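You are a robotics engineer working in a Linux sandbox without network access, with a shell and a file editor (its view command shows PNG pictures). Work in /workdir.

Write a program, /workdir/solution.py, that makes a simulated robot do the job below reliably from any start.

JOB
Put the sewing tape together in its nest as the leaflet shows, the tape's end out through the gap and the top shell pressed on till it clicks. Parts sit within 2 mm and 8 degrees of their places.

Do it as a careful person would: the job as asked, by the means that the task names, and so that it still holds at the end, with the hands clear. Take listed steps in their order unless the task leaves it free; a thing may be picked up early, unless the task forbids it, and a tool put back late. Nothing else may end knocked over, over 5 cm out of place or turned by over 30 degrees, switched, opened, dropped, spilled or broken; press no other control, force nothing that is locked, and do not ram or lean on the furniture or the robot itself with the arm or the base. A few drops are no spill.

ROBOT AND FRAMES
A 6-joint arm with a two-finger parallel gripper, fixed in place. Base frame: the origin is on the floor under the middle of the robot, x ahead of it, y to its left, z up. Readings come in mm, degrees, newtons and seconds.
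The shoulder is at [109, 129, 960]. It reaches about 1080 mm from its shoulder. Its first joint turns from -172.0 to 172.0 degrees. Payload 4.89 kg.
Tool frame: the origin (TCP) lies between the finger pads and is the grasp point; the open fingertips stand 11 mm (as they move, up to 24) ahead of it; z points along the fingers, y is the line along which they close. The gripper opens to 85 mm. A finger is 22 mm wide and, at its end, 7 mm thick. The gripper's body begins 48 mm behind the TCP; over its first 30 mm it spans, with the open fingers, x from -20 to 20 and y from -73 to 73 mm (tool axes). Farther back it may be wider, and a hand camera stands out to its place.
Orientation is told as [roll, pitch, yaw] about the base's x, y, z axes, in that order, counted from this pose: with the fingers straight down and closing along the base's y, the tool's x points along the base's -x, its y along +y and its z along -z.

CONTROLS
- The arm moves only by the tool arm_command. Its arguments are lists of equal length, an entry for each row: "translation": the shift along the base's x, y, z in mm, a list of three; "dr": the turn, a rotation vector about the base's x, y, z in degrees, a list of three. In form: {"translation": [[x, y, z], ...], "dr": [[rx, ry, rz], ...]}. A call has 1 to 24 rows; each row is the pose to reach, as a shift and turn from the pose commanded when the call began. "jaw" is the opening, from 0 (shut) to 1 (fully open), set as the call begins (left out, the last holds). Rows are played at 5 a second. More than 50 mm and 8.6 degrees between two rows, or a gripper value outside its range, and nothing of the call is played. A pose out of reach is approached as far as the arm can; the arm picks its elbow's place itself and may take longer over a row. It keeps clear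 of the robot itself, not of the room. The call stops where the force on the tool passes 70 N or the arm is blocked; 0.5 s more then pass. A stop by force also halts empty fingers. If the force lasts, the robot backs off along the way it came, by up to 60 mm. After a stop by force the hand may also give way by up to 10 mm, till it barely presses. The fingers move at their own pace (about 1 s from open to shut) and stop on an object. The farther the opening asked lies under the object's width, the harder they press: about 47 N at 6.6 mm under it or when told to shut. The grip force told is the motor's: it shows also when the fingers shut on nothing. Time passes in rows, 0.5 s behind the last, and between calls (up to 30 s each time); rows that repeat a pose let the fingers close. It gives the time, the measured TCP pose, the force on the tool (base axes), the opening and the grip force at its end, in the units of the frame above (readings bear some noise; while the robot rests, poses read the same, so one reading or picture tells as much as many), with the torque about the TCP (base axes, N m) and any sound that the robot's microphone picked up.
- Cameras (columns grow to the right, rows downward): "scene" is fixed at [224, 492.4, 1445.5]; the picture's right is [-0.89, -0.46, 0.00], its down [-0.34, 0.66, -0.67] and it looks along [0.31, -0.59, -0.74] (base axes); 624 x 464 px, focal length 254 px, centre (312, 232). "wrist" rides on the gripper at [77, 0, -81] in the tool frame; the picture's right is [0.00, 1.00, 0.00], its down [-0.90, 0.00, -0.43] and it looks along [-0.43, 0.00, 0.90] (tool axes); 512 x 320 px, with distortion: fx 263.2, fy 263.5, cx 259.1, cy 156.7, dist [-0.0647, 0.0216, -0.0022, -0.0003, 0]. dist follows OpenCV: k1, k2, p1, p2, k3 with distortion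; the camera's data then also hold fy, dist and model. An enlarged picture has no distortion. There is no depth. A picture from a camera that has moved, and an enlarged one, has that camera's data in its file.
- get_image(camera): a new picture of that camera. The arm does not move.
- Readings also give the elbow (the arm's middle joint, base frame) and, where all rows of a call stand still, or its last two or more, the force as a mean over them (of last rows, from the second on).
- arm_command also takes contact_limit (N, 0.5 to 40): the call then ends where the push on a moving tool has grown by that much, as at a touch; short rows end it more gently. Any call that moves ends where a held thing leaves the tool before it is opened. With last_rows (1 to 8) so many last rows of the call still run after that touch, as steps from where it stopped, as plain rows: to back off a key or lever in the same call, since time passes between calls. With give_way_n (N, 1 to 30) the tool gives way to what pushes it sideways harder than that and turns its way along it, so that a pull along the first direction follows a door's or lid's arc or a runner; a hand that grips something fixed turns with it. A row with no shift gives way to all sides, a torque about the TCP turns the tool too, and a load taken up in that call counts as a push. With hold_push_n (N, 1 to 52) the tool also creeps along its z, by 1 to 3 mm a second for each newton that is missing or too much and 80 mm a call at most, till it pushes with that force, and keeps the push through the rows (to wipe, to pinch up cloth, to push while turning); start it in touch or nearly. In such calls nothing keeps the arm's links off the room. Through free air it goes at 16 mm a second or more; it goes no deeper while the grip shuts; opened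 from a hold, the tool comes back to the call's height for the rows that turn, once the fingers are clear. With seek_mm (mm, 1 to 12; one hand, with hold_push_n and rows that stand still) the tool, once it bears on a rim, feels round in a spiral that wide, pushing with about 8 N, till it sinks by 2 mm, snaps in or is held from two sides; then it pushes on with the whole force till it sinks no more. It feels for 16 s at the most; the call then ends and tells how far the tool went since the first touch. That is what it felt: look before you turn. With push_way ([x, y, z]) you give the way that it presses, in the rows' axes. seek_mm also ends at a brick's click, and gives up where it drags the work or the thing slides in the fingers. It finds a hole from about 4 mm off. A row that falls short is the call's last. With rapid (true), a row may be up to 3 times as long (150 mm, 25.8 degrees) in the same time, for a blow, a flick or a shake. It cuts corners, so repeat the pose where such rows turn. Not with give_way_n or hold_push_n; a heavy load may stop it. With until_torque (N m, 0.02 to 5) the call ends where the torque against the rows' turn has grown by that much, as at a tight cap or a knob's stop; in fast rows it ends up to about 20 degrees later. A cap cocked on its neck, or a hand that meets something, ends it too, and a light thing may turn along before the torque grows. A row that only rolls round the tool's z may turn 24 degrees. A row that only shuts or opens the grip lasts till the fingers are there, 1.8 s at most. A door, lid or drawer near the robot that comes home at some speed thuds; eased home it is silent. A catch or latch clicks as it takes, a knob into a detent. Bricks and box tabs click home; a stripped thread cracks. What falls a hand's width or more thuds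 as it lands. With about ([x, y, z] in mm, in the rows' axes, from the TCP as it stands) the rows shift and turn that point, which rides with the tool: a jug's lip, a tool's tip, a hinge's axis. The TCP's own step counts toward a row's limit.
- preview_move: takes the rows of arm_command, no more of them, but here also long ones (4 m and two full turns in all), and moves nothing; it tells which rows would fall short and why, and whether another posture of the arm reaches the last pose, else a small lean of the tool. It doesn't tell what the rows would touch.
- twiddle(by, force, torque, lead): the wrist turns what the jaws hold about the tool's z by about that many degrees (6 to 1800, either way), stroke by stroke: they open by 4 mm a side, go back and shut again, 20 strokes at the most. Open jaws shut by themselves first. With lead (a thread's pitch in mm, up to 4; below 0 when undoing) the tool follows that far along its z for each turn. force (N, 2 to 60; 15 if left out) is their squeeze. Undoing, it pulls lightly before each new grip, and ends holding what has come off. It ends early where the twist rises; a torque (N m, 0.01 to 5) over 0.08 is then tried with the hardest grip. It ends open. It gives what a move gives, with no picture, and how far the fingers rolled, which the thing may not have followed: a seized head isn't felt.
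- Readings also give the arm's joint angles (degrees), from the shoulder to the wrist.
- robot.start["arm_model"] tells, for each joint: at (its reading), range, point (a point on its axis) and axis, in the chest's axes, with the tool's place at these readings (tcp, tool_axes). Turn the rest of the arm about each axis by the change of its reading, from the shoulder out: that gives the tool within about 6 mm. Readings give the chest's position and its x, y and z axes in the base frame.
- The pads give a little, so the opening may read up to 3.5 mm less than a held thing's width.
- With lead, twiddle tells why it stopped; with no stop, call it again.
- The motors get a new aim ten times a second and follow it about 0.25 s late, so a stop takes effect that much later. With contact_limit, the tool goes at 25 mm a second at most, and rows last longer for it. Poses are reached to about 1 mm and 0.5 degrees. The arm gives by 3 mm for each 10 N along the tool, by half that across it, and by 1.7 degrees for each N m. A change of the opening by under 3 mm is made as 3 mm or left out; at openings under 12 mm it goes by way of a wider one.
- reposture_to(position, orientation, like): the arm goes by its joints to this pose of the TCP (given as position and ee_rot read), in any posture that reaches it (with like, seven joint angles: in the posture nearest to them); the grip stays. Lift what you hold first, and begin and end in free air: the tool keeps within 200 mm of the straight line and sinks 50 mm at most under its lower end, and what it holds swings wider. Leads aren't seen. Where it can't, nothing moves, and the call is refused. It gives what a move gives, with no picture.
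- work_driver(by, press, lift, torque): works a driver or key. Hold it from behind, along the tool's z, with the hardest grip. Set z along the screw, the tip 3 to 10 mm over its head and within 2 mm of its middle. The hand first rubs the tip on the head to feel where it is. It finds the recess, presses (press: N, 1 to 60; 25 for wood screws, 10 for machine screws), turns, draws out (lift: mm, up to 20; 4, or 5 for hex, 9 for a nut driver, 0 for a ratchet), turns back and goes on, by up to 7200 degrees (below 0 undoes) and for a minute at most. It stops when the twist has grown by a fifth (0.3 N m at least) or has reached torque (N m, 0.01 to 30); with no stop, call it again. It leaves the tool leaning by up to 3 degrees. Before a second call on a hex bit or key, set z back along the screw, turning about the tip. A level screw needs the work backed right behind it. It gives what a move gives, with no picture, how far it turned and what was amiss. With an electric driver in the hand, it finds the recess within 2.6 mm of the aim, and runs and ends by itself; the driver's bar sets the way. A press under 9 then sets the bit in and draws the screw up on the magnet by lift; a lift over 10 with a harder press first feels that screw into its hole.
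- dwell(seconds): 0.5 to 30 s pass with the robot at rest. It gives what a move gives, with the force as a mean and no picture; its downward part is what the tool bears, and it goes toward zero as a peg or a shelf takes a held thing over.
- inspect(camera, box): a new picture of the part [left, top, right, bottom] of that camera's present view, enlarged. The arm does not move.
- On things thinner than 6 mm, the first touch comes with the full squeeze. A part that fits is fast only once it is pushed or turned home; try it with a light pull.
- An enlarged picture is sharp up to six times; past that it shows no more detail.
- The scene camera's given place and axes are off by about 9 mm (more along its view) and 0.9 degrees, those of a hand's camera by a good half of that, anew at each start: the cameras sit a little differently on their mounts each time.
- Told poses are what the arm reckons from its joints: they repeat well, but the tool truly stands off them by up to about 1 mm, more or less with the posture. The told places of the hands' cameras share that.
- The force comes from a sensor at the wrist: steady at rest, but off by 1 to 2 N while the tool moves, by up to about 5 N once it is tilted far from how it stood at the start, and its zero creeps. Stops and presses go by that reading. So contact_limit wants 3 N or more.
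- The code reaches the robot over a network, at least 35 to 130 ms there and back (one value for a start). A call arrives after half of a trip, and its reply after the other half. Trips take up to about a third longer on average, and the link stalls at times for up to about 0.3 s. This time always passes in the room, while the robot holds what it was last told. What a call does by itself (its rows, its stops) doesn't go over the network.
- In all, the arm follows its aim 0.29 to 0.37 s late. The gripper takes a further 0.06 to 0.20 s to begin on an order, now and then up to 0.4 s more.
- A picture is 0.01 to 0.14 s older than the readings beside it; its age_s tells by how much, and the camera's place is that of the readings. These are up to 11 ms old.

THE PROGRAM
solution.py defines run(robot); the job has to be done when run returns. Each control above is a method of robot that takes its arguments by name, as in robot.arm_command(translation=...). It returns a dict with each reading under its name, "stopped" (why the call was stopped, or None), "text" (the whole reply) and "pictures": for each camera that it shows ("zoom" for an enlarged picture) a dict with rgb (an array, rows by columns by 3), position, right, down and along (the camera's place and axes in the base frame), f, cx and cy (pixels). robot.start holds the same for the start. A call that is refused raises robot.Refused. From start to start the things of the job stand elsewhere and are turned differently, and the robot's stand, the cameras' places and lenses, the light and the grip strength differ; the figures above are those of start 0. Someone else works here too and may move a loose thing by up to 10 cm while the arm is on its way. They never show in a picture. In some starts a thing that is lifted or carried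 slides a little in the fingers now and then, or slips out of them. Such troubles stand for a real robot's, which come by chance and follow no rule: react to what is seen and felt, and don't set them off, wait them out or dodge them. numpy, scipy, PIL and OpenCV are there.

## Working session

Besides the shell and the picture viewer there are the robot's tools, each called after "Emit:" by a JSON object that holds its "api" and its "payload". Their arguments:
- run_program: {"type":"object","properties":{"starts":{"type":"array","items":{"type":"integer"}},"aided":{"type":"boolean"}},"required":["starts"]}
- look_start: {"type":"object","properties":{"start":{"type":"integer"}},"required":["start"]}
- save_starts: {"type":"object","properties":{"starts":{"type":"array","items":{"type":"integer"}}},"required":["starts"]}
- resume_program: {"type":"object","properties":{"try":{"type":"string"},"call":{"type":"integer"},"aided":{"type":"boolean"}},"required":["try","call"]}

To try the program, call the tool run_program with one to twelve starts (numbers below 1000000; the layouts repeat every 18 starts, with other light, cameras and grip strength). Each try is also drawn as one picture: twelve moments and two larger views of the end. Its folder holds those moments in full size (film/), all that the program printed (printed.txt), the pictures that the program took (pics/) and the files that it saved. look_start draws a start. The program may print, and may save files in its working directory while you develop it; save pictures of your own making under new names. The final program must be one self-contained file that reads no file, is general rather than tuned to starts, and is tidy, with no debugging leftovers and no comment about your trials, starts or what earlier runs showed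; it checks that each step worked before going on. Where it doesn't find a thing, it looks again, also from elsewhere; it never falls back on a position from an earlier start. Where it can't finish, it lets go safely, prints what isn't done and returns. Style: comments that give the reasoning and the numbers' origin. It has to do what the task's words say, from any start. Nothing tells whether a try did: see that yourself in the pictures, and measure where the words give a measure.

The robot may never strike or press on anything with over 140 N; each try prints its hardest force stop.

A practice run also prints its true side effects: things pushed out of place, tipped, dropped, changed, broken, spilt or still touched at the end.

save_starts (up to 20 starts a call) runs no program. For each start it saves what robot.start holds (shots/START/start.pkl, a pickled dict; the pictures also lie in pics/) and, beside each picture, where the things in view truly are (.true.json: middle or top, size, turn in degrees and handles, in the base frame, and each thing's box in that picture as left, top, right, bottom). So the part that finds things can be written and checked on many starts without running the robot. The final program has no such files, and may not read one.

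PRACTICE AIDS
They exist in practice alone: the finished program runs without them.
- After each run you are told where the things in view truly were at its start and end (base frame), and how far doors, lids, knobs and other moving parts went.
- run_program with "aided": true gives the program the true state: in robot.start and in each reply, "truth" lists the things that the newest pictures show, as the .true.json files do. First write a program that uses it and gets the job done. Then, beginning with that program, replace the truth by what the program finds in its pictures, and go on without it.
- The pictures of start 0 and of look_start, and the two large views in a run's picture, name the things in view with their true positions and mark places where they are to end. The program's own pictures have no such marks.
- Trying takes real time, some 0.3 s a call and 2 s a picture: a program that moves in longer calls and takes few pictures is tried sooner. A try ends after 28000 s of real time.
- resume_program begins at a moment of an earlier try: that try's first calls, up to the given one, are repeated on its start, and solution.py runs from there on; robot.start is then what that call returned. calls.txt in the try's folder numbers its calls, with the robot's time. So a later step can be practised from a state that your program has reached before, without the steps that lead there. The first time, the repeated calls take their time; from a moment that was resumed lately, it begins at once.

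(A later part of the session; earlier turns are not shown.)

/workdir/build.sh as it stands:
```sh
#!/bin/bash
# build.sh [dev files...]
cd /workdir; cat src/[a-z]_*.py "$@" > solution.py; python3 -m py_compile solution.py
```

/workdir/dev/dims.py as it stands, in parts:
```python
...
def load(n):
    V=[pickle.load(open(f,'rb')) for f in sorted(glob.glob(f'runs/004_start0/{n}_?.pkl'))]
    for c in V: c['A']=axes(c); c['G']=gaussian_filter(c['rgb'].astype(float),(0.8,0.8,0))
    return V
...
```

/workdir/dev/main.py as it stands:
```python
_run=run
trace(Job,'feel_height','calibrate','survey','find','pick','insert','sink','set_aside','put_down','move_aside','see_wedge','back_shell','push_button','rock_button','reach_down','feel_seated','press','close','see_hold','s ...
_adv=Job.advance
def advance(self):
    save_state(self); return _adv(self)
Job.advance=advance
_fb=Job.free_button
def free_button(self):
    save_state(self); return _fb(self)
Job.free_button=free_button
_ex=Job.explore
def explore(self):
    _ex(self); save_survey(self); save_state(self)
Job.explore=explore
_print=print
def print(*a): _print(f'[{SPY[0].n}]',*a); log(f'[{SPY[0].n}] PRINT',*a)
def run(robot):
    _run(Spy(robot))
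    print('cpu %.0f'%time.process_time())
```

Emit:
{"api": "run_program", "payload": {"starts": [45,46,47,48,49,50,51,52,53,54,55,56]}}

```text
start 45: the program ran to its end; ended at 753 s after 470 calls; force stops 0; side effects: none; picture: runs/054_start45/film.png
truly, at the start (base frame, mm): lower tape shell middle [806.0, 97.0, 740.0], turned -140.0 degrees; spring drum middle [847.0, 173.0, 734.0], turned -158.0 degrees; tape spool middle [759.0, 325.0, 737.0], turned 175.0 degrees; brake ring middle [967.0, 306.0, 751.0], turned 18.0 degrees; button spring middle [517.0, 224.0, 733.0], turned -71.0 degrees; top tape shell middle [678.0, 335.0, 738.0], turned 24.0 degrees
truly, at the end (base frame, mm): lower tape shell middle [761.0, 224.0, 752.0], turned 0.0 degrees; tape spool middle [761.0, 212.0, 751.0], turned 0.0 degrees; rewind button middle [761.0, 220.0, 765.0], turned -134.0 degrees; top tape shell middle [761.0, 220.0, 757.0], turned 0.0 degrees; small parts board middle [952.0, 272.0, 741.0], turned 18.0 degrees; sewing tape leaflet middle [721.0, 500.0, 863.0], turned 5.0 degrees; press ram middle [1177.0, 277.0, 797.0], turned 0.0 degrees; eyelet die middle [1177.0, 215.0, 754.0], turned 0.0 degrees
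the rewind button slipped out of the fingers; trying again
The sewing tape is put together and its top shell is pressed home.

start 46: the program ran to its end; ended at 551 s after 337 calls; force stops 0; side effects: none; picture: runs/054_start46/film.png
truly, at the start (base frame, mm): lower tape shell middle [618.0, 8.0, 740.0], turned 141.0 degrees; spring drum middle [708.0, 11.0, 734.0], turned -84.0 degrees; tape spool middle [692.0, 105.0, 737.0], turned -24.0 degrees; brake ring middle [996.0, 189.0, 751.0], turned 10.0 degrees; top tape shell middle [714.0, 211.0, 738.0], turned -176.0 degrees
truly, at the end (base frame, mm): lower tape shell middle [810.0, 124.0, 752.0], turned 0.0 degrees; tape spool middle [810.0, 113.0, 751.0], turned 0.0 degrees; rewind button middle [811.0, 120.0, 765.0], turned -162.0 degrees; top tape shell middle [810.0, 120.0, 757.0], turned 0.0 degrees; small parts board middle [977.0, 157.0, 741.0], turned 10.0 degrees; sewing tape leaflet middle [898.0, 403.0, 863.0], turned -4.0 degrees; press ram middle [1227.0, 177.0, 797.0], turned 0.0 degrees
truly, parts that move: door lever turns from 0 (shut) to 40 (open) degrees: -0 at the start, -0 to -0 on the way, -0 at the end; light switch rocker turns from -7 (shut) to 7 (open) degrees: 7 at the start, 7 to 7 on the way, 7 at the end
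the fingers did not close on the brake ring; trying again
the button spring is no longer where it was; trying again
The sewing tape is put together and its top shell is pressed home.

start 47: the program ran to its end; ended at 505 s after 295 calls; force stops 0; side effects: none; picture: runs/054_start47/film.png
truly, at the start (base frame, mm): lower tape shell middle [488.0, 75.0, 740.0], turned -164.0 degrees; spring drum middle [962.0, 272.0, 734.0], turned 64.0 degrees; tape spool middle [633.0, 132.0, 737.0], turned 28.0 degrees; brake ring middle [939.0, 57.0, 751.0], turned -4.0 degrees; rewind button middle [842.0, 190.0, 735.0], turned 70.0 degrees; top tape shell middle [650.0, -4.0, 738.0], turned -62.0 degrees; door lever middle [239.0, 622.0, 1021.0], turned to -0.0 degrees (shut 0.0, open 40.0); light switch rocker middle [600.0, 584.0, 1193.0], turned to 7.0 degrees (shut -7.0, open 7.0); sewing tape leaflet middle [689.0, 393.0, 863.0], turned -7.0 degrees
truly, at the end (base frame, mm): lower tape shell middle [760.0, 124.0, 752.0], turned 0.0 degrees; tape spool middle [760.0, 113.0, 751.0], turned -1.0 degrees; rewind button middle [760.0, 121.0, 765.0], turned 41.0 degrees; top tape shell middle [760.0, 120.0, 757.0], turned 0.0 degrees; small parts board middle [912.0, 31.0, 741.0], turned -4.0 degrees; sewing tape leaflet middle [689.0, 393.0, 863.0], turned -7.0 degrees; press ram middle [1177.0, 177.0, 797.0], turned 0.0 degrees
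truly, parts that move: door lever turns from 0 (shut) to 40 (open) degrees: -0 at the start, -0 to -0 on the way, -0 at the end; light switch rocker turns from -7 (shut) to 7 (open) degrees: 7 at the start, 7 to 7 on the way, 7 at the end
The sewing tape is put together and its top shell is pressed home.

start 48: the program ran to its end; ended at 510 s after 298 calls; force stops 0; side effects: none; picture: runs/054_start48/film.png
truly, at the start (base frame, mm): lower tape shell middle [940.0, 103.0, 740.0], turned 0.0 degrees; spring drum middle [647.0, 93.0, 734.0], turned 87.0 degrees; tape spool middle [615.0, 230.0, 737.0], turned -90.0 degrees; top tape shell middle [716.0, 76.0, 738.0], turned -159.0 degrees
truly, at the end (base frame, mm): lower tape shell middle [811.0, 174.0, 752.0], turned 0.0 degrees; tape spool middle [811.0, 163.0, 751.0], turned 0.0 degrees; rewind button middle [811.0, 170.0, 765.0], turned -88.0 degrees; top tape shell middle [811.0, 170.0, 757.0], turned 0.0 degrees; small parts board middle [998.0, 218.0, 741.0], turned 8.0 degrees; sewing tape leaflet middle [772.0, 456.0, 863.0], turned 3.0 degrees; press ram middle [1227.0, 227.0, 797.0], turned 0.0 degrees
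The sewing tape is put together and its top shell is pressed home.

start 49: the program ran to its end; ended at 826 s after 483 calls; force stops 0; side effects: none; picture: runs/054_start49/film.png
truly, at the start (base frame, mm): lower tape shell middle [687.0, 371.0, 740.0], turned 32.0 degrees; spring drum middle [813.0, 102.0, 734.0], turned 86.0 degrees; tape spool middle [458.0, 270.0, 737.0], turned -2.0 degrees; brake ring middle [872.0, 335.0, 751.0], turned -35.0 degrees; button spring middle [613.0, 255.0, 745.0], turned 147.0 degrees; rewind button middle [740.0, 158.0, 747.0], turned -96.0 degrees; top tape shell middle [755.0, 170.0, 738.0], turned -56.0 degrees
truly, at the end (base frame, mm): lower tape shell middle [661.0, 274.0, 752.0], turned 0.0 degrees; tape spool middle [660.0, 263.0, 751.0], turned -7.0 degrees; rewind button middle [661.0, 270.0, 765.0], turned 82.0 degrees; top tape shell middle [661.0, 270.0, 757.0], turned 1.0 degrees; small parts board middle [835.0, 326.0, 741.0], turned -35.0 degrees; sewing tape leaflet middle [667.0, 549.0, 863.0], turned -7.0 degrees; press ram middle [1077.0, 327.0, 797.0], turned 0.0 degrees; eyelet die middle [1077.0, 265.0, 754.0], turned 0.0 degrees
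The sewing tape is put together and its top shell is pressed home.

start 50: the program ran to its end; ended at 531 s after 295 calls; force stops 0; side effects: none; picture: runs/054_start50/film.png
truly, at the start (base frame, mm): lower tape shell middle [701.0, 27.0, 740.0], turned 111.0 degrees; spring drum middle [569.0, 122.0, 734.0], turned -97.0 degrees; tape spool middle [587.0, 259.0, 737.0], turned -9.0 degrees; brake ring middle [919.0, 185.0, 751.0], turned 11.0 degrees; rewind button middle [568.0, 6.0, 735.0], turned 97.0 degrees; top tape shell middle [669.0, 274.0, 738.0], turned 23.0 degrees
truly, at the end (base frame, mm): lower tape shell middle [710.0, 173.0, 752.0], turned 1.0 degrees; tape spool middle [710.0, 162.0, 751.0], turned 0.0 degrees; rewind button middle [711.0, 169.0, 765.0], turned 114.0 degrees; top tape shell middle [710.0, 170.0, 757.0], turned 0.0 degrees; small parts board middle [900.0, 152.0, 741.0], turned 11.0 degrees; sewing tape leaflet middle [684.0, 431.0, 863.0], turned -1.0 degrees; press ram middle [1127.0, 227.0, 797.0], turned 0.0 degrees; eyelet die middle [1127.0, 165.0, 754.0], turned 0.0 degrees
The sewing tape is put together and its top shell is pressed home.

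start 51: the program ran to its end; ended at 511 s after 292 calls; force stops 0; side effects: none; picture: runs/054_start51/film.png
truly, at the start (base frame, mm): lower tape shell middle [666.0, 141.0, 740.0], turned 127.0 degrees; spring drum middle [927.0, 335.0, 734.0], turned 58.0 degrees; tape spool middle [555.0, 168.0, 737.0], turned 122.0 degrees; brake ring middle [850.0, 287.0, 751.0], turned 9.0 degrees; rewind button middle [871.0, 370.0, 735.0], turned -161.0 degrees; top tape shell middle [439.0, 274.0, 738.0], turned 3.0 degrees
truly, at the end (base frame, mm): lower tape shell middle [661.0, 273.0, 752.0], turned 0.0 degrees; tape spool middle [660.0, 262.0, 751.0], turned -1.0 degrees; rewind button middle [661.0, 269.0, 765.0], turned -115.0 degrees; top tape shell middle [661.0, 270.0, 757.0], turned 0.0 degrees; small parts board middle [829.0, 256.0, 741.0], turned 9.0 degrees; sewing tape leaflet middle [751.0, 512.0, 863.0], turned -5.0 degrees; press ram middle [1077.0, 327.0, 797.0], turned 0.0 degrees; eyelet die middle [1077.0, 265.0, 754.0], turned 0.0 degrees
The sewing tape is put together and its top shell is pressed home.

start 52: the program ran to its end; ended at 912 s after 700 calls; force stops 0; side effects: eyelet press leaflet was pushed out of place; picture: runs/054_start52/film.png
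truly, at the start (base frame, mm): lower tape shell middle [595.0, 101.0, 740.0], turned -142.0 degrees; spring drum middle [703.0, 361.0, 734.0], turned -151.0 degrees; tape spool middle [493.0, 263.0, 737.0], turned 160.0 degrees; brake ring middle [894.0, 264.0, 751.0], turned -4.0 degrees; rewind button middle [791.0, 360.0, 735.0], turned 169.0 degrees; top tape shell middle [687.0, 140.0, 738.0], turned -8.0 degrees; sewing tape leaflet middle [689.0, 538.0, 863.0], turned 8.0 degrees
truly, at the end (base frame, mm): top tape shell middle [711.0, 270.0, 757.0], turned 0.0 degrees; press ram middle [1127.0, 327.0, 797.0], turned 0.0 degrees; small parts board middle [867.0, 238.0, 741.0], turned -4.0 degrees; sewing tape leaflet middle [1132.0, 522.0, 863.0], turned 6.0 degrees; eyelet die middle [1127.0, 265.0, 754.0], turned 0.0 degrees; clamp knob middle [1183.0, 327.0, 763.0], turned 0.0 degrees; tooling rack middle [1155.0, 265.0, 752.0], turned 0.0 degrees; stop screw middle [1183.0, 265.0, 759.0], turned 0.0 degrees; return spring middle [1155.0, 205.0, 755.0], turned 0.0 degrees
truly, parts that move: door lever turns from 0 (shut) to 40 (open) degrees: -0 at the start, -0 to -0 on the way, -0 at the end
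Stopped: the top shell is nowhere to be seen. Not fitted: top shell.

start 53: the program ran to its end; ended at 633 s after 368 calls; force stops 0; side effects: none; picture: runs/054_start53/film.png
truly, at the start (base frame, mm): lower tape shell middle [646.0, 10.0, 740.0], turned -172.0 degrees; spring drum middle [964.0, 14.0, 734.0], turned 130.0 degrees; tape spool middle [792.0, 10.0, 737.0], turned 156.0 degrees; brake ring middle [919.0, 157.0, 751.0], turned -16.0 degrees; rewind button middle [921.0, 250.0, 735.0], turned 108.0 degrees; top tape shell middle [576.0, 180.0, 738.0], turned -138.0 degrees; sewing tape leaflet middle [661.0, 408.0, 863.0], turned 9.0 degrees
truly, at the end (base frame, mm): lower tape shell middle [710.0, 123.0, 752.0], turned -1.0 degrees; tape spool middle [710.0, 111.0, 751.0], turned -3.0 degrees; rewind button middle [710.0, 119.0, 765.0], turned -161.0 degrees; top tape shell middle [710.0, 119.0, 757.0], turned 0.0 degrees; small parts board middle [887.0, 137.0, 741.0], turned -16.0 degrees; sewing tape leaflet middle [661.0, 408.0, 863.0], turned 9.0 degrees; press ram middle [1127.0, 177.0, 797.0], turned 0.0 degrees
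the top shell does not go in; trying again
The sewing tape is put together and its top shell is pressed home.

start 54: the program ran to its end; ended at 525 s after 307 calls; force stops 0; side effects: none; picture: runs/054_start54/film.png
truly, at the start (base frame, mm): lower tape shell middle [594.0, 137.0, 740.0], turned 180.0 degrees; spring drum middle [545.0, 367.0, 734.0], turned 76.0 degrees; tape spool middle [491.0, 222.0, 737.0], turned -20.0 degrees; brake ring middle [853.0, 294.0, 751.0], turned -5.0 degrees; button spring middle [715.0, 305.0, 745.0], turned -110.0 degrees; top tape shell middle [488.0, 117.0, 738.0], turned 122.0 degrees
truly, at the end (base frame, mm): lower tape shell middle [661.0, 274.0, 752.0], turned 0.0 degrees; tape spool middle [661.0, 262.0, 751.0], turned 1.0 degrees; rewind button middle [661.0, 270.0, 765.0], turned 25.0 degrees; top tape shell middle [661.0, 270.0, 757.0], turned 1.0 degrees; small parts board middle [826.0, 268.0, 741.0], turned -5.0 degrees; sewing tape leaflet middle [601.0, 536.0, 863.0], turned -4.0 degrees; press ram middle [1077.0, 327.0, 797.0], turned 0.0 degrees; eyelet die middle [1077.0, 265.0, 754.0], turned 0.0 degrees
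The sewing tape is put together and its top shell is pressed home.

start 55: the program ran to its end; ended at 525 s after 315 calls; force stops 0; side effects: none; picture: runs/054_start55/film.png
truly, at the start (base frame, mm): lower tape shell middle [660.0, 48.0, 740.0], turned -105.0 degrees; spring drum middle [610.0, 148.0, 734.0], turned 63.0 degrees; tape spool middle [525.0, 179.0, 737.0], turned -96.0 degrees; brake ring middle [897.0, 128.0, 751.0], turned 34.0 degrees; button spring middle [642.0, 231.0, 733.0], turned -96.0 degrees; rewind button middle [515.0, 108.0, 735.0], turned 54.0 degrees; top tape shell middle [611.0, 285.0, 738.0], turned -80.0 degrees
truly, at the end (base frame, mm): lower tape shell middle [711.0, 174.0, 752.0], turned 0.0 degrees; tape spool middle [711.0, 162.0, 751.0], turned 1.0 degrees; rewind button middle [711.0, 170.0, 765.0], turned 99.0 degrees; top tape shell middle [711.0, 170.0, 757.0], turned 1.0 degrees; small parts board middle [892.0, 91.0, 741.0], turned 34.0 degrees; sewing tape leaflet middle [767.0, 440.0, 863.0], turned 1.0 degrees; press ram middle [1127.0, 227.0, 797.0], turned 0.0 degrees
The sewing tape is put together and its top shell is pressed home.

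start 56: the program ran to its end; ended at 536 s after 300 calls; force stops 0; side effects: none; picture: runs/054_start56/film.png
truly, at the start (base frame, mm): lower tape shell middle [758.0, 9.0, 740.0], turned 180.0 degrees; spring drum middle [767.0, 257.0, 734.0], turned 31.0 degrees; tape spool middle [598.0, 229.0, 737.0], turned -109.0 degrees; brake ring middle [906.0, 253.0, 751.0], turned 11.0 degrees; top tape shell middle [590.0, 86.0, 738.0], turned 176.0 degrees
truly, at the end (base frame, mm): lower tape shell middle [761.0, 174.0, 752.0], turned 1.0 degrees; tape spool middle [762.0, 162.0, 751.0], turned 3.0 degrees; rewind button middle [761.0, 170.0, 765.0], turned 153.0 degrees; top tape shell middle [761.0, 170.0, 757.0], turned 1.0 degrees; small parts board middle [887.0, 221.0, 741.0], turned 11.0 degrees; sewing tape leaflet middle [808.0, 437.0, 863.0], turned -9.0 degrees; press ram middle [1177.0, 227.0, 797.0], turned 0.0 degrees; eyelet die middle [1177.0, 165.0, 754.0], turned 0.0 degrees
The sewing tape is put together and its top shell is pressed home.
```

View /workdir/runs/054_start52/film.png

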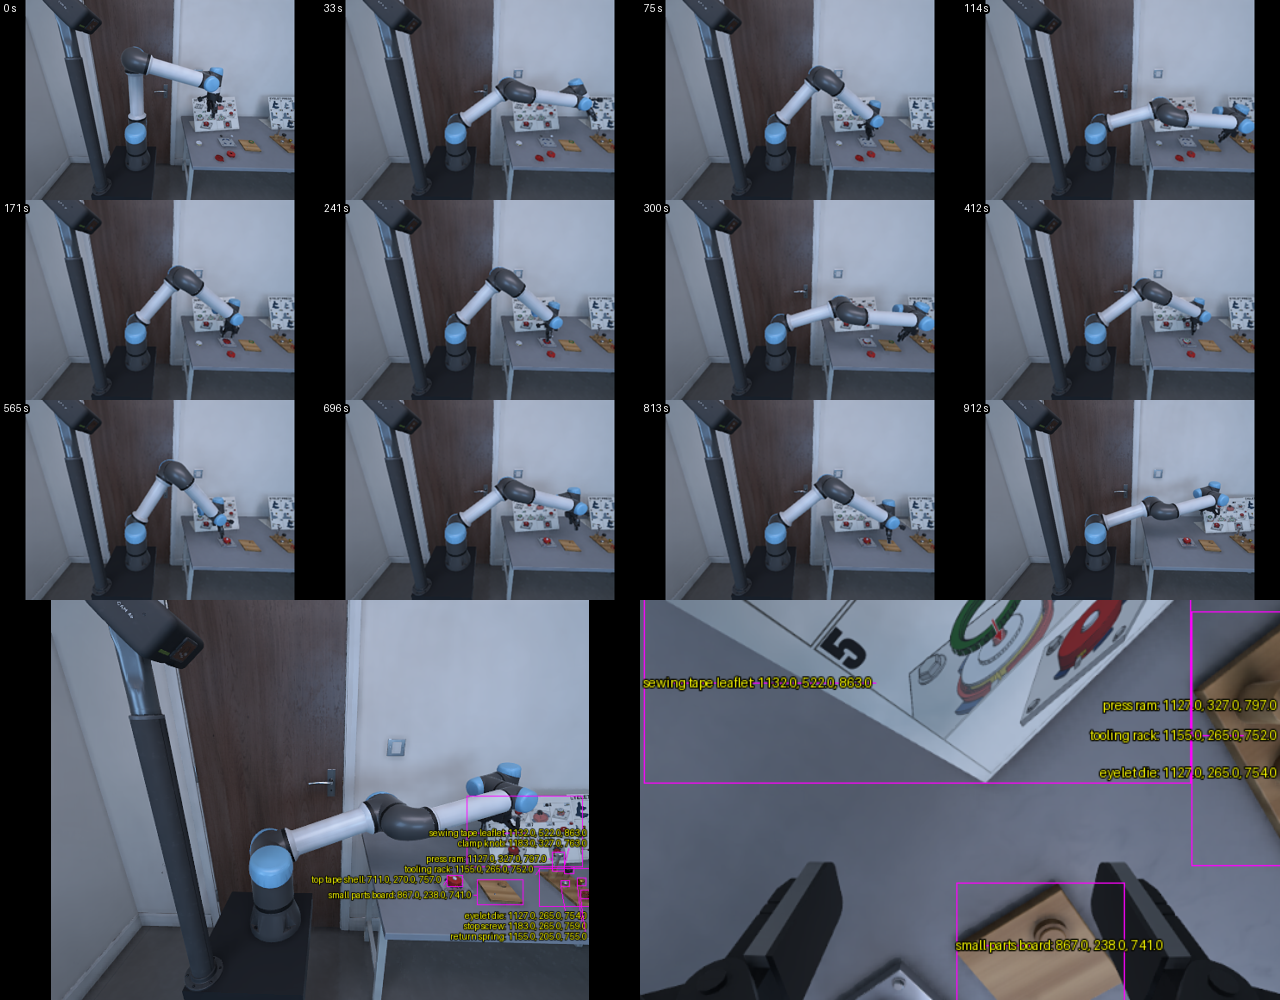

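```bash
cd /workdir && ls runs/054_start52 && ls runs/054_start52/pics | wc -l && cat runs/054_start52/printed.txt && sed -n 270,340p runs/054_start52/calls.txt | cut -c1-200
```

```text
calls.txt
film
film.png
pics
printed.txt
solution.py
452
Stopped: the top shell is nowhere to be seen. Not fitted: top shell.
270 471.9 s arm_command
271 473.4 s arm_command
272 475.2 s arm_command
273 477.7 s arm_command
274 479.4 s arm_command
275 480.5 s dwell
276 480.6 s inspect
277 483.1 s arm_command
278 484.8 s arm_command
279 485.8 s dwell
280 485.9 s inspect
281 491.1 s arm_command
282 492.2 s dwell
283 492.2 s inspect
284 493.3 s dwell
285 493.4 s inspect
286 494.4 s dwell
287 494.5 s inspect
288 496.4 s arm_command
289 497.5 s dwell
290 497.6 s inspect
291 498.7 s dwell
292 498.8 s inspect
293 499.8 s dwell
294 500.1 s inspect
295 502.0 s arm_command
296 503.0 s dwell
297 503.1 s inspect
298 504.2 s dwell
299 504.2 s inspect
300 505.3 s dwell
301 505.4 s inspect
302 507.9 s arm_command
303 508.9 s dwell
304 509.0 s inspect
305 510.8 s arm_command
306 512.5 s arm_command
307 513.5 s dwell
308 513.6 s inspect
309 515.2 s arm_command
310 518.1 s arm_command
311 519.1 s arm_command
312 522.3 s arm_command
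313 523.8 s arm_command
314 525.3 s arm_command
315 526.8 s arm_command
316 528.2 s arm_command
317 529.7 s arm_command
318 531.2 s arm_command
319 533.3 s arm_command
320 535.0 s arm_command
321 536.2 s dwell
322 536.2 s inspect
323 539.6 s arm_command
324 541.2 s arm_command
325 542.3 s dwell
326 542.4 s inspect
327 545.3 s arm_command
328 546.3 s dwell
329 546.4 s inspect
330 547.5 s dwell
331 547.5 s inspect
332 548.6 s dwell
333 548.7 s inspect
334 550.6 s arm_command
335 551.7 s dwell
336 551.7 s inspect
337 552.8 s dwell
338 552.9 s inspect
339 554.0 s dwell
340 554.0 s inspect
```

```bash
cd /workdir && ls runs/054_start52/pics | sed -n 130,200p | tr '\n' ' '; echo; cat runs/054_start52/pics/$(ls runs/054_start52/pics | grep json | tail -1); echo; cat dev/load.py; ls runs/054_start52/film; tail -70 runs/054_start52/calls.txt | grep arm_ | tr '\n' ';'
```

```text
310_zoom.png 318_zoom.json 318_zoom.png 323_zoom.json 323_zoom.png 326_zoom.json 326_zoom.png 328_zoom.json 328_zoom.png 330_zoom.json 330_zoom.png 333_zoom.json 333_zoom.png 335_zoom.json 335_zoom.png 337_zoom.json 337_zoom.png 340_zoom.json 340_zoom.png 342_zoom.json 342_zoom.png 344_zoom.json 344_zoom.png 348_zoom.json 348_zoom.png 352_zoom.json 352_zoom.png 367_zoom.json 367_zoom.png 371_zoom.json 371_zoom.png 374_zoom.json 374_zoom.png 376_zoom.json 376_zoom.png 378_zoom.json 378_zoom.png 381_zoom.json 381_zoom.png 383_zoom.json 383_zoom.png 385_zoom.json 385_zoom.png 388_zoom.json 388_zoom.png 390_zoom.json 390_zoom.png 392_zoom.json 392_zoom.png 395_zoom.json 395_zoom.png 400_zoom.json 400_zoom.png 403_zoom.json 403_zoom.png 406_zoom.json 406_zoom.png 409_zoom.json 409_zoom.png 412_zoom.json 412_zoom.png 415_zoom.json 415_zoom.png 418_zoom.json 418_zoom.png 420_zoom.json 420_zoom.png 422_zoom.json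 422_zoom.png 426_zoom.json 426_zoom.png 
{"position": [954.6, 459.2, 903.7], "right": [0.7747, -0.6323, 0.0056], "down": [-0.6148, -0.751, 0.2408], "along": [-0.148, -0.19, -0.9706], "f": 464.9, "cx": 251.3, "cy": 277.5, "age_s": 0.022}
import pickle,glob,sys,numpy as np,cv2
src=''.join(open(f).read() for f in sorted(glob.glob('/workdir/src/[a-z]_*.py')))
exec(compile(src,'src','exec'),globals())
np.set_printoptions(precision=2,suppress=True,linewidth=200)
PARTS={p.name:p for p in STEPS}
def mkview(d,margin=0.7):
    v=View.__new__(View); v.__dict__.update(d); v.rgb=v.rgb.astype('f4')
    if 'mask' not in d:
        v.mask=np.zeros(v.rgb.shape[:2],'f4')
        for c in list(transform(v.tool,box_corners(hand_boxes(v.gap)[:6]+np.array([[-margin],[margin]]))))+d.get('hidden',[]): v.hide(c)
    v.mask=v.mask.astype('f4')
    return v
def load(f):
    d=pickle.load(open(f,'rb')); return mkview(d['view']),d
def overlay(v,outline,frame,img=None,k=2,gain=1.0):
    im=(v.rgb*gain if img is None else np.repeat(((img-np.nanpercentile(img,1))/(np.nanpercentile(img,99)-np.nanpercentile(img,1))*255)[...,None],3,2)).clip(0,255).astype('u1')
    im=cv2.resize(im,None,fx=k,fy=k,interpolation=cv2.INTER_CUBIC)
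    if outline is not None:
        pts,_=visible_edge(v,outline,frame); P=transform(frame,pts)
        for u in v.project(P[v.shows(P)]): cv2.circle(im,tuple(np.round(u*k+(k-1)/2).astype(int)),1,(255,255,0),-1)
    return im
def crop(v,part,F,n=200,h=None,draw=True):
    h=(h or part.span/2)*v.scale(F[:3,3]); k=n/(2*h); u=v.project(part.middle(F))
    im=overlay(v,part.outline if draw else None,F,k=k)
    return cv2.getRectSubPix(im,(n,n),tuple(map(float,u*k)))
def tile(ims,cols):
    ims=list(ims)
    while len(ims)%cols: ims.append(ims[0]*0)
    return np.vstack([np.hstack(ims[i:i+cols]) for i in range(0,len(ims),cols)])
def label(im,t): im=np.ascontiguousarray(im); cv2.putText(im,t,(2,12),0,.4,(0,255,255),1); return im
def save(name,im): cv2.imwrite(name,im[...,::-1])
def survey(s):
    d=pickle.load(open(glob.glob(f'/workdir/runs/03[12]_start{s}/sv.pkl')[0],'rb')); return [mkview(x,7) for x in d['views']],d['T']
import json
TN={'lower shell':'lower tape shell','spring drum':'spring drum','spool':'tape spool','brake ring':'brake ring','button spring':'button spring','rewind button':'rewind button','top shell':'top tape shell'}
def truth(s):
    s%=18; T={}
    for f in glob.glob(f'/workdir/runs/00[56]_start{s}/truth.pkl'):
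        d=pickle.load(open(f,'rb'))
        for k in d:
            t=d[k] if isinstance(d,dict) else k; T.setdefault(t['name'],t)
    for f in glob.glob(f'/workdir/shots/{s}/pics/*.true.json'):
        for t in json.load(open(f))['things']: T[t['name']]=t
    T.update(survey(s+18)[1]); return T
def survey2(f):
    d=pickle.load(open(f,'rb')); vs=[mkview(x) for x in d['views']]
    for v in vs: v.hide(d['leaflet'])
    return vs,d
00_0s.png
01_33s.png
02_75s.png
03_114s.png
04_171s.png
05_241s.png
06_300s.png
07_412s.png
08_565s.png
09_696s.png
10_813s.png
11_912s.png
632 840.1 s arm_command;639 845.2 s arm_command;646 850.6 s arm_command;653 855.9 s arm_command;660 861.1 s arm_command;667 866.3 s arm_command;674 876.0 s arm_command;675 881.5 s arm_command;676 883.8 s arm_command;679 887.4 s arm_command;682 890.6 s arm_command;685 894.2 s arm_command;688 898.4 s arm_command;691 903.0 s arm_command;694 906.1 s arm_command;697 909.3 s arm_command;700 912.3 s arm_command;
```

```bash
cd /workdir && ls runs/054_start52/pics | grep png | sed -n 50,75p | tr '\n' ' '; python3 - <<'E'
import cv2,numpy as np
ims=[]
for n in (310,318,323,348,352,367,371,395):
    im=cv2.imread(f'/workdir/runs/054_start52/pics/{n}_zoom.png'); im=cv2.resize(im,(512,320)); cv2.putText(im,str(n),(5,20),0,.7,(0,255,255),2); ims.append(im)
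cv2.imwrite('/workdir/pics/v1.png',np.vstack([np.hstack(ims[i:i+2]) for i in range(0,8,2)]))
E
```

```text
220_zoom.png 222_zoom.png 229_zoom.png 237_zoom.png 242_zoom.png 251_zoom.png 253_zoom.png 265_zoom.png 269_zoom.png 278_zoom.png 280_zoom.png 287_zoom.png 295_zoom.png 299_zoom.png 308_zoom.png 310_zoom.png 318_zoom.png 323_zoom.png 326_zoom.png 328_zoom.png 330_zoom.png 333_zoom.png 335_zoom.png 337_zoom.png 340_zoom.png 342_zoom.png 
```

View /workdir/pics/v1.png

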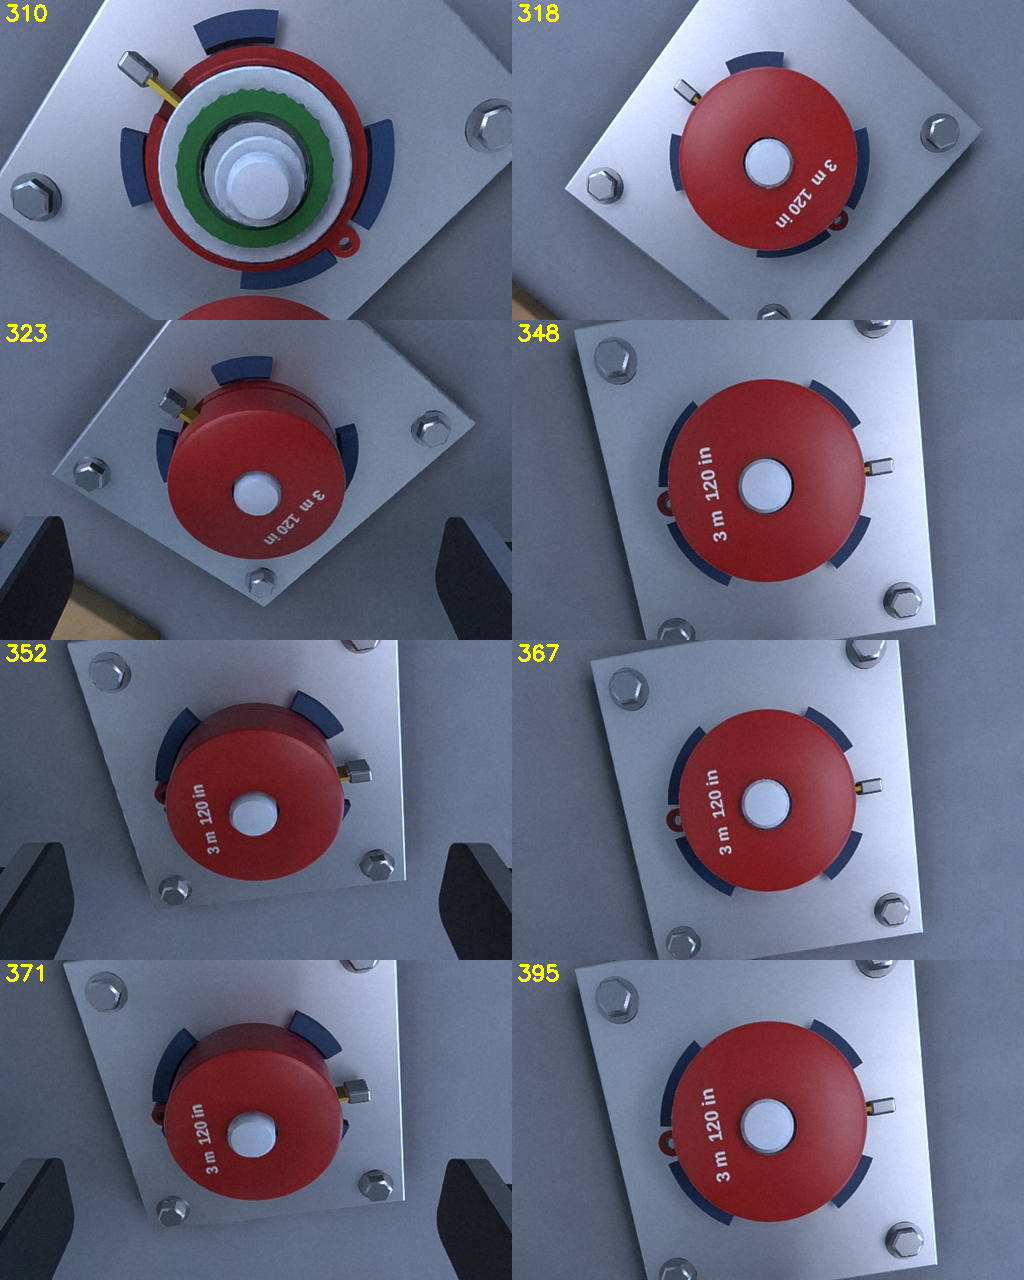

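```bash
cd /workdir && python3 - <<'E'
import json,glob
last=None
for f in sorted(glob.glob('/workdir/runs/054_start52/pics/*_zoom.json')):
    n=int(f.split('/')[-1][:3]); d=json.load(open(f))
    if n>=560 and d['position']!=last and (last is None or sum(abs(a-b) for a,b in zip(last,d['position']))>5): print(n,d['position'],d['along'],round(d['f']))
    last=d['position']
E
./build.sh dev/hook.py dev/main.py; cat dev/cut.py; cat /tmp/w/show.py
```

```text
562 [503.3, 398.7, 924.1] [-0.2379, 0.0346, -0.9706] 461
565 [484.8, 446.5, 923.8] [-0.2382, 0.0349, -0.9706] 463
568 [744.8, 284.7, 903.4] [-0.238, 0.035, -0.9707] 463
572 [815.0, 278.3, 903.3] [-0.2378, 0.0345, -0.9707] 463
575 [684.9, 282.6, 903.3] [-0.2354, 0.0359, -0.9712] 463
578 [684.4, 257.1, 903.3] [-0.2351, 0.036, -0.9713] 463
581 [904.3, 299.6, 903.3] [-0.2342, 0.042, -0.9713] 462
584 [432.8, 39.3, 978.7] [-0.2064, 0.1156, -0.9716] 618
591 [518.2, 38.5, 979.2] [-0.2067, 0.1155, -0.9716] 619
598 [604.2, 38.8, 978.8] [-0.2101, 0.1145, -0.971] 619
605 [690.4, 39.3, 978.6] [-0.2105, 0.1147, -0.9709] 619
612 [775.8, 38.5, 978.4] [-0.2103, 0.1146, -0.9709] 616
620 [861.7, 39.2, 979.1] [-0.2104, 0.1149, -0.9709] 616
627 [947.9, 38.7, 979.2] [-0.2103, 0.1145, -0.9709] 619
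634 [1033.7, 39.0, 979.4] [-0.2107, 0.1147, -0.9708] 619
641 [1039.2, 81.9, 962.8] [0.1171, -0.0589, -0.9914] 618
648 [843.2, 200.9, 903.1] [-0.2116, 0.1168, -0.9704] 462
651 [741.3, 29.1, 923.8] [-0.2112, 0.1169, -0.9705] 461
654 [655.1, 29.6, 924.3] [-0.2111, 0.117, -0.9705] 463
657 [806.8, 202.7, 902.5] [-0.2111, 0.1173, -0.9704] 460
661 [894.9, 197.3, 903.2] [-0.2111, 0.1172, -0.9704] 463
664 [928.3, 224.6, 902.8] [-0.2111, 0.1172, -0.9704] 461
667 [893.8, 157.3, 903.2] [-0.2113, 0.1174, -0.9703] 465
670 [810.9, 161.0, 902.7] [-0.2113, 0.1174, -0.9703] 461
673 [432.7, 500.0, 979.4] [-0.2357, -0.0241, -0.9715] 619
680 [473.6, 495.8, 975.5] [-0.062, -0.0071, -0.998] 619
687 [660.6, 506.7, 1007.6] [-0.4233, -0.0477, -0.9048] 712
694 [690.8, 500.9, 1013.7] [-0.2406, -0.026, -0.9703] 708
701 [776.1, 500.9, 1013.7] [-0.2401, -0.0261, -0.9704] 712
709 [861.4, 500.9, 979.2] [-0.2343, -0.0255, -0.9718] 619
716 [902.3, 496.1, 975.6] [-0.0585, -0.0081, -0.9982] 619
723 [929.4, 489.6, 995.3] [0.1333, 0.0152, -0.991] 708
732 [911.6, 460.8, 903.1] [-0.1935, -0.1446, -0.9704] 462
735 [820.0, 446.1, 923.9] [-0.1937, -0.1449, -0.9703] 461
738 [735.3, 451.3, 924.3] [-0.1521, -0.1883, -0.9703] 463
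741 [897.1, 472.3, 902.7] [-0.1521, -0.1882, -0.9703] 461
744 [699.4, 305.0, 903.0] [-0.1519, -0.1884, -0.9703] 463
748 [955.3, 442.6, 901.1] [-0.0367, -0.051, -0.998] 463
751 [980.3, 430.3, 901.2] [-0.038, -0.0494, -0.998] 463
754 [954.6, 459.2, 903.7] [-0.148, -0.19, -0.9706] 465
#!/usr/bin/env python3
# cut.py run first last [filter-out regex]: log lines between two call numbers
import sys,re
r,a,b=sys.argv[1],int(sys.argv[2]),int(sys.argv[3]); n=0
for l in open(f'/workdir/runs/{r}/log.txt'):
    m=re.match(r'\s*\[?(\d+)[\] ]',l)
    if m: n=int(m.group(1))
    if a<=n<=b and not re.search(r'feel_height|looks_seated|state'+('|'+sys.argv[4] if len(sys.argv)>4 else ''),l):
        l=re.sub(r"\(.\| true., ",'T',l.strip()); l=re.sub(r't=\S+ ','',l); l=l.replace("{'contact_limit': ",'{cl ').replace('stopped in row','stop').replace('the force on the tool changed b','touch')
        print(l[:175])
exec(open('/workdir/dev/load.py').read())
# show.py run:n run:n ...   (append ! to omit the overlay)
ims=[]
for a in sys.argv[1:]:
    r,n=a.split(':'); draw=not n.endswith('!'); n=int(n.rstrip('!'))
    v,d=load(glob.glob(f'/workdir/runs/*{r}/n{n:03d}.pkl')[-1] if not r[0].isdigit() else f'/workdir/runs/{r}/n{n:03d}.pkl'); p=PARTS.get(d['part'],TOP)
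    v.rgb=v.rgb*np.where(np.isnan(v.mask),.6,1)[...,None]*min(2.2,230/np.percentile(v.rgb,99.5))
    ims.append(label(crop(v,p,d["frame"],int(__import__("os").environ.get("N",300)),draw=draw and d['part'] is not None,h=max(p.span/2,15)),f"{a[-8:]} {d['tag']} {d['share']:.2f}"))
save('/workdir/pics/v1.png',tile(ims,min(len(ims),int(__import__("os").environ.get("C",4)))))
```

Emit:
{"api": "run_program", "payload": {"starts": [52,49], "aided": true}}

```text
start 52: the program ran to its end; ended at 565 s after 352 calls; force stops 0; side effects: none; picture: runs/055_start52/film.png
truly, at the start (base frame, mm): lower tape shell middle [595.0, 101.0, 740.0], turned -142.0 degrees; spring drum middle [703.0, 361.0, 734.0], turned -151.0 degrees; tape spool middle [493.0, 263.0, 737.0], turned 160.0 degrees; brake ring middle [894.0, 264.0, 751.0], turned -4.0 degrees; rewind button middle [791.0, 360.0, 735.0], turned 169.0 degrees; top tape shell middle [687.0, 140.0, 738.0], turned -8.0 degrees; sewing tape leaflet middle [689.0, 538.0, 863.0], turned 8.0 degrees
truly, at the end (base frame, mm): lower tape shell middle [710.0, 273.0, 752.0], turned 0.0 degrees; tape spool middle [710.0, 262.0, 751.0], turned 0.0 degrees; rewind button middle [710.0, 269.0, 765.0], turned 118.0 degrees; top tape shell middle [710.0, 269.0, 757.0], turned 0.0 degrees; small parts board middle [867.0, 238.0, 741.0], turned -4.0 degrees; sewing tape leaflet middle [689.0, 538.0, 863.0], turned 8.0 degrees; press ram middle [1127.0, 327.0, 797.0], turned 0.0 degrees; eyelet die middle [1127.0, 265.0, 754.0], turned 0.0 degrees
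[175] the spool slipped out of the fingers; trying again
[351] The sewing tape is put together and its top shell is pressed home.
[352] cpu 63

start 49: the program ran to its end; ended at 811 s after 472 calls; force stops 0; side effects: none; picture: runs/055_start49/film.png
truly, at the start (base frame, mm): lower tape shell middle [687.0, 371.0, 740.0], turned 32.0 degrees; spring drum middle [813.0, 102.0, 734.0], turned 86.0 degrees; tape spool middle [458.0, 270.0, 737.0], turned -2.0 degrees; brake ring middle [872.0, 335.0, 751.0], turned -35.0 degrees; button spring middle [613.0, 255.0, 745.0], turned 147.0 degrees; rewind button middle [740.0, 158.0, 747.0], turned -96.0 degrees; top tape shell middle [755.0, 170.0, 738.0], turned -56.0 degrees
truly, at the end (base frame, mm): lower tape shell middle [661.0, 274.0, 752.0], turned 0.0 degrees; tape spool middle [660.0, 263.0, 751.0], turned 1.0 degrees; rewind button middle [660.0, 270.0, 765.0], turned 110.0 degrees; top tape shell middle [661.0, 270.0, 757.0], turned 1.0 degrees; small parts board middle [835.0, 326.0, 741.0], turned -35.0 degrees; sewing tape leaflet middle [667.0, 549.0, 863.0], turned -7.0 degrees; press ram middle [1077.0, 327.0, 797.0], turned 0.0 degrees; eyelet die middle [1077.0, 265.0, 754.0], turned 0.0 degrees
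[471] The sewing tape is put together and its top shell is pressed home.
[472] cpu 59
```

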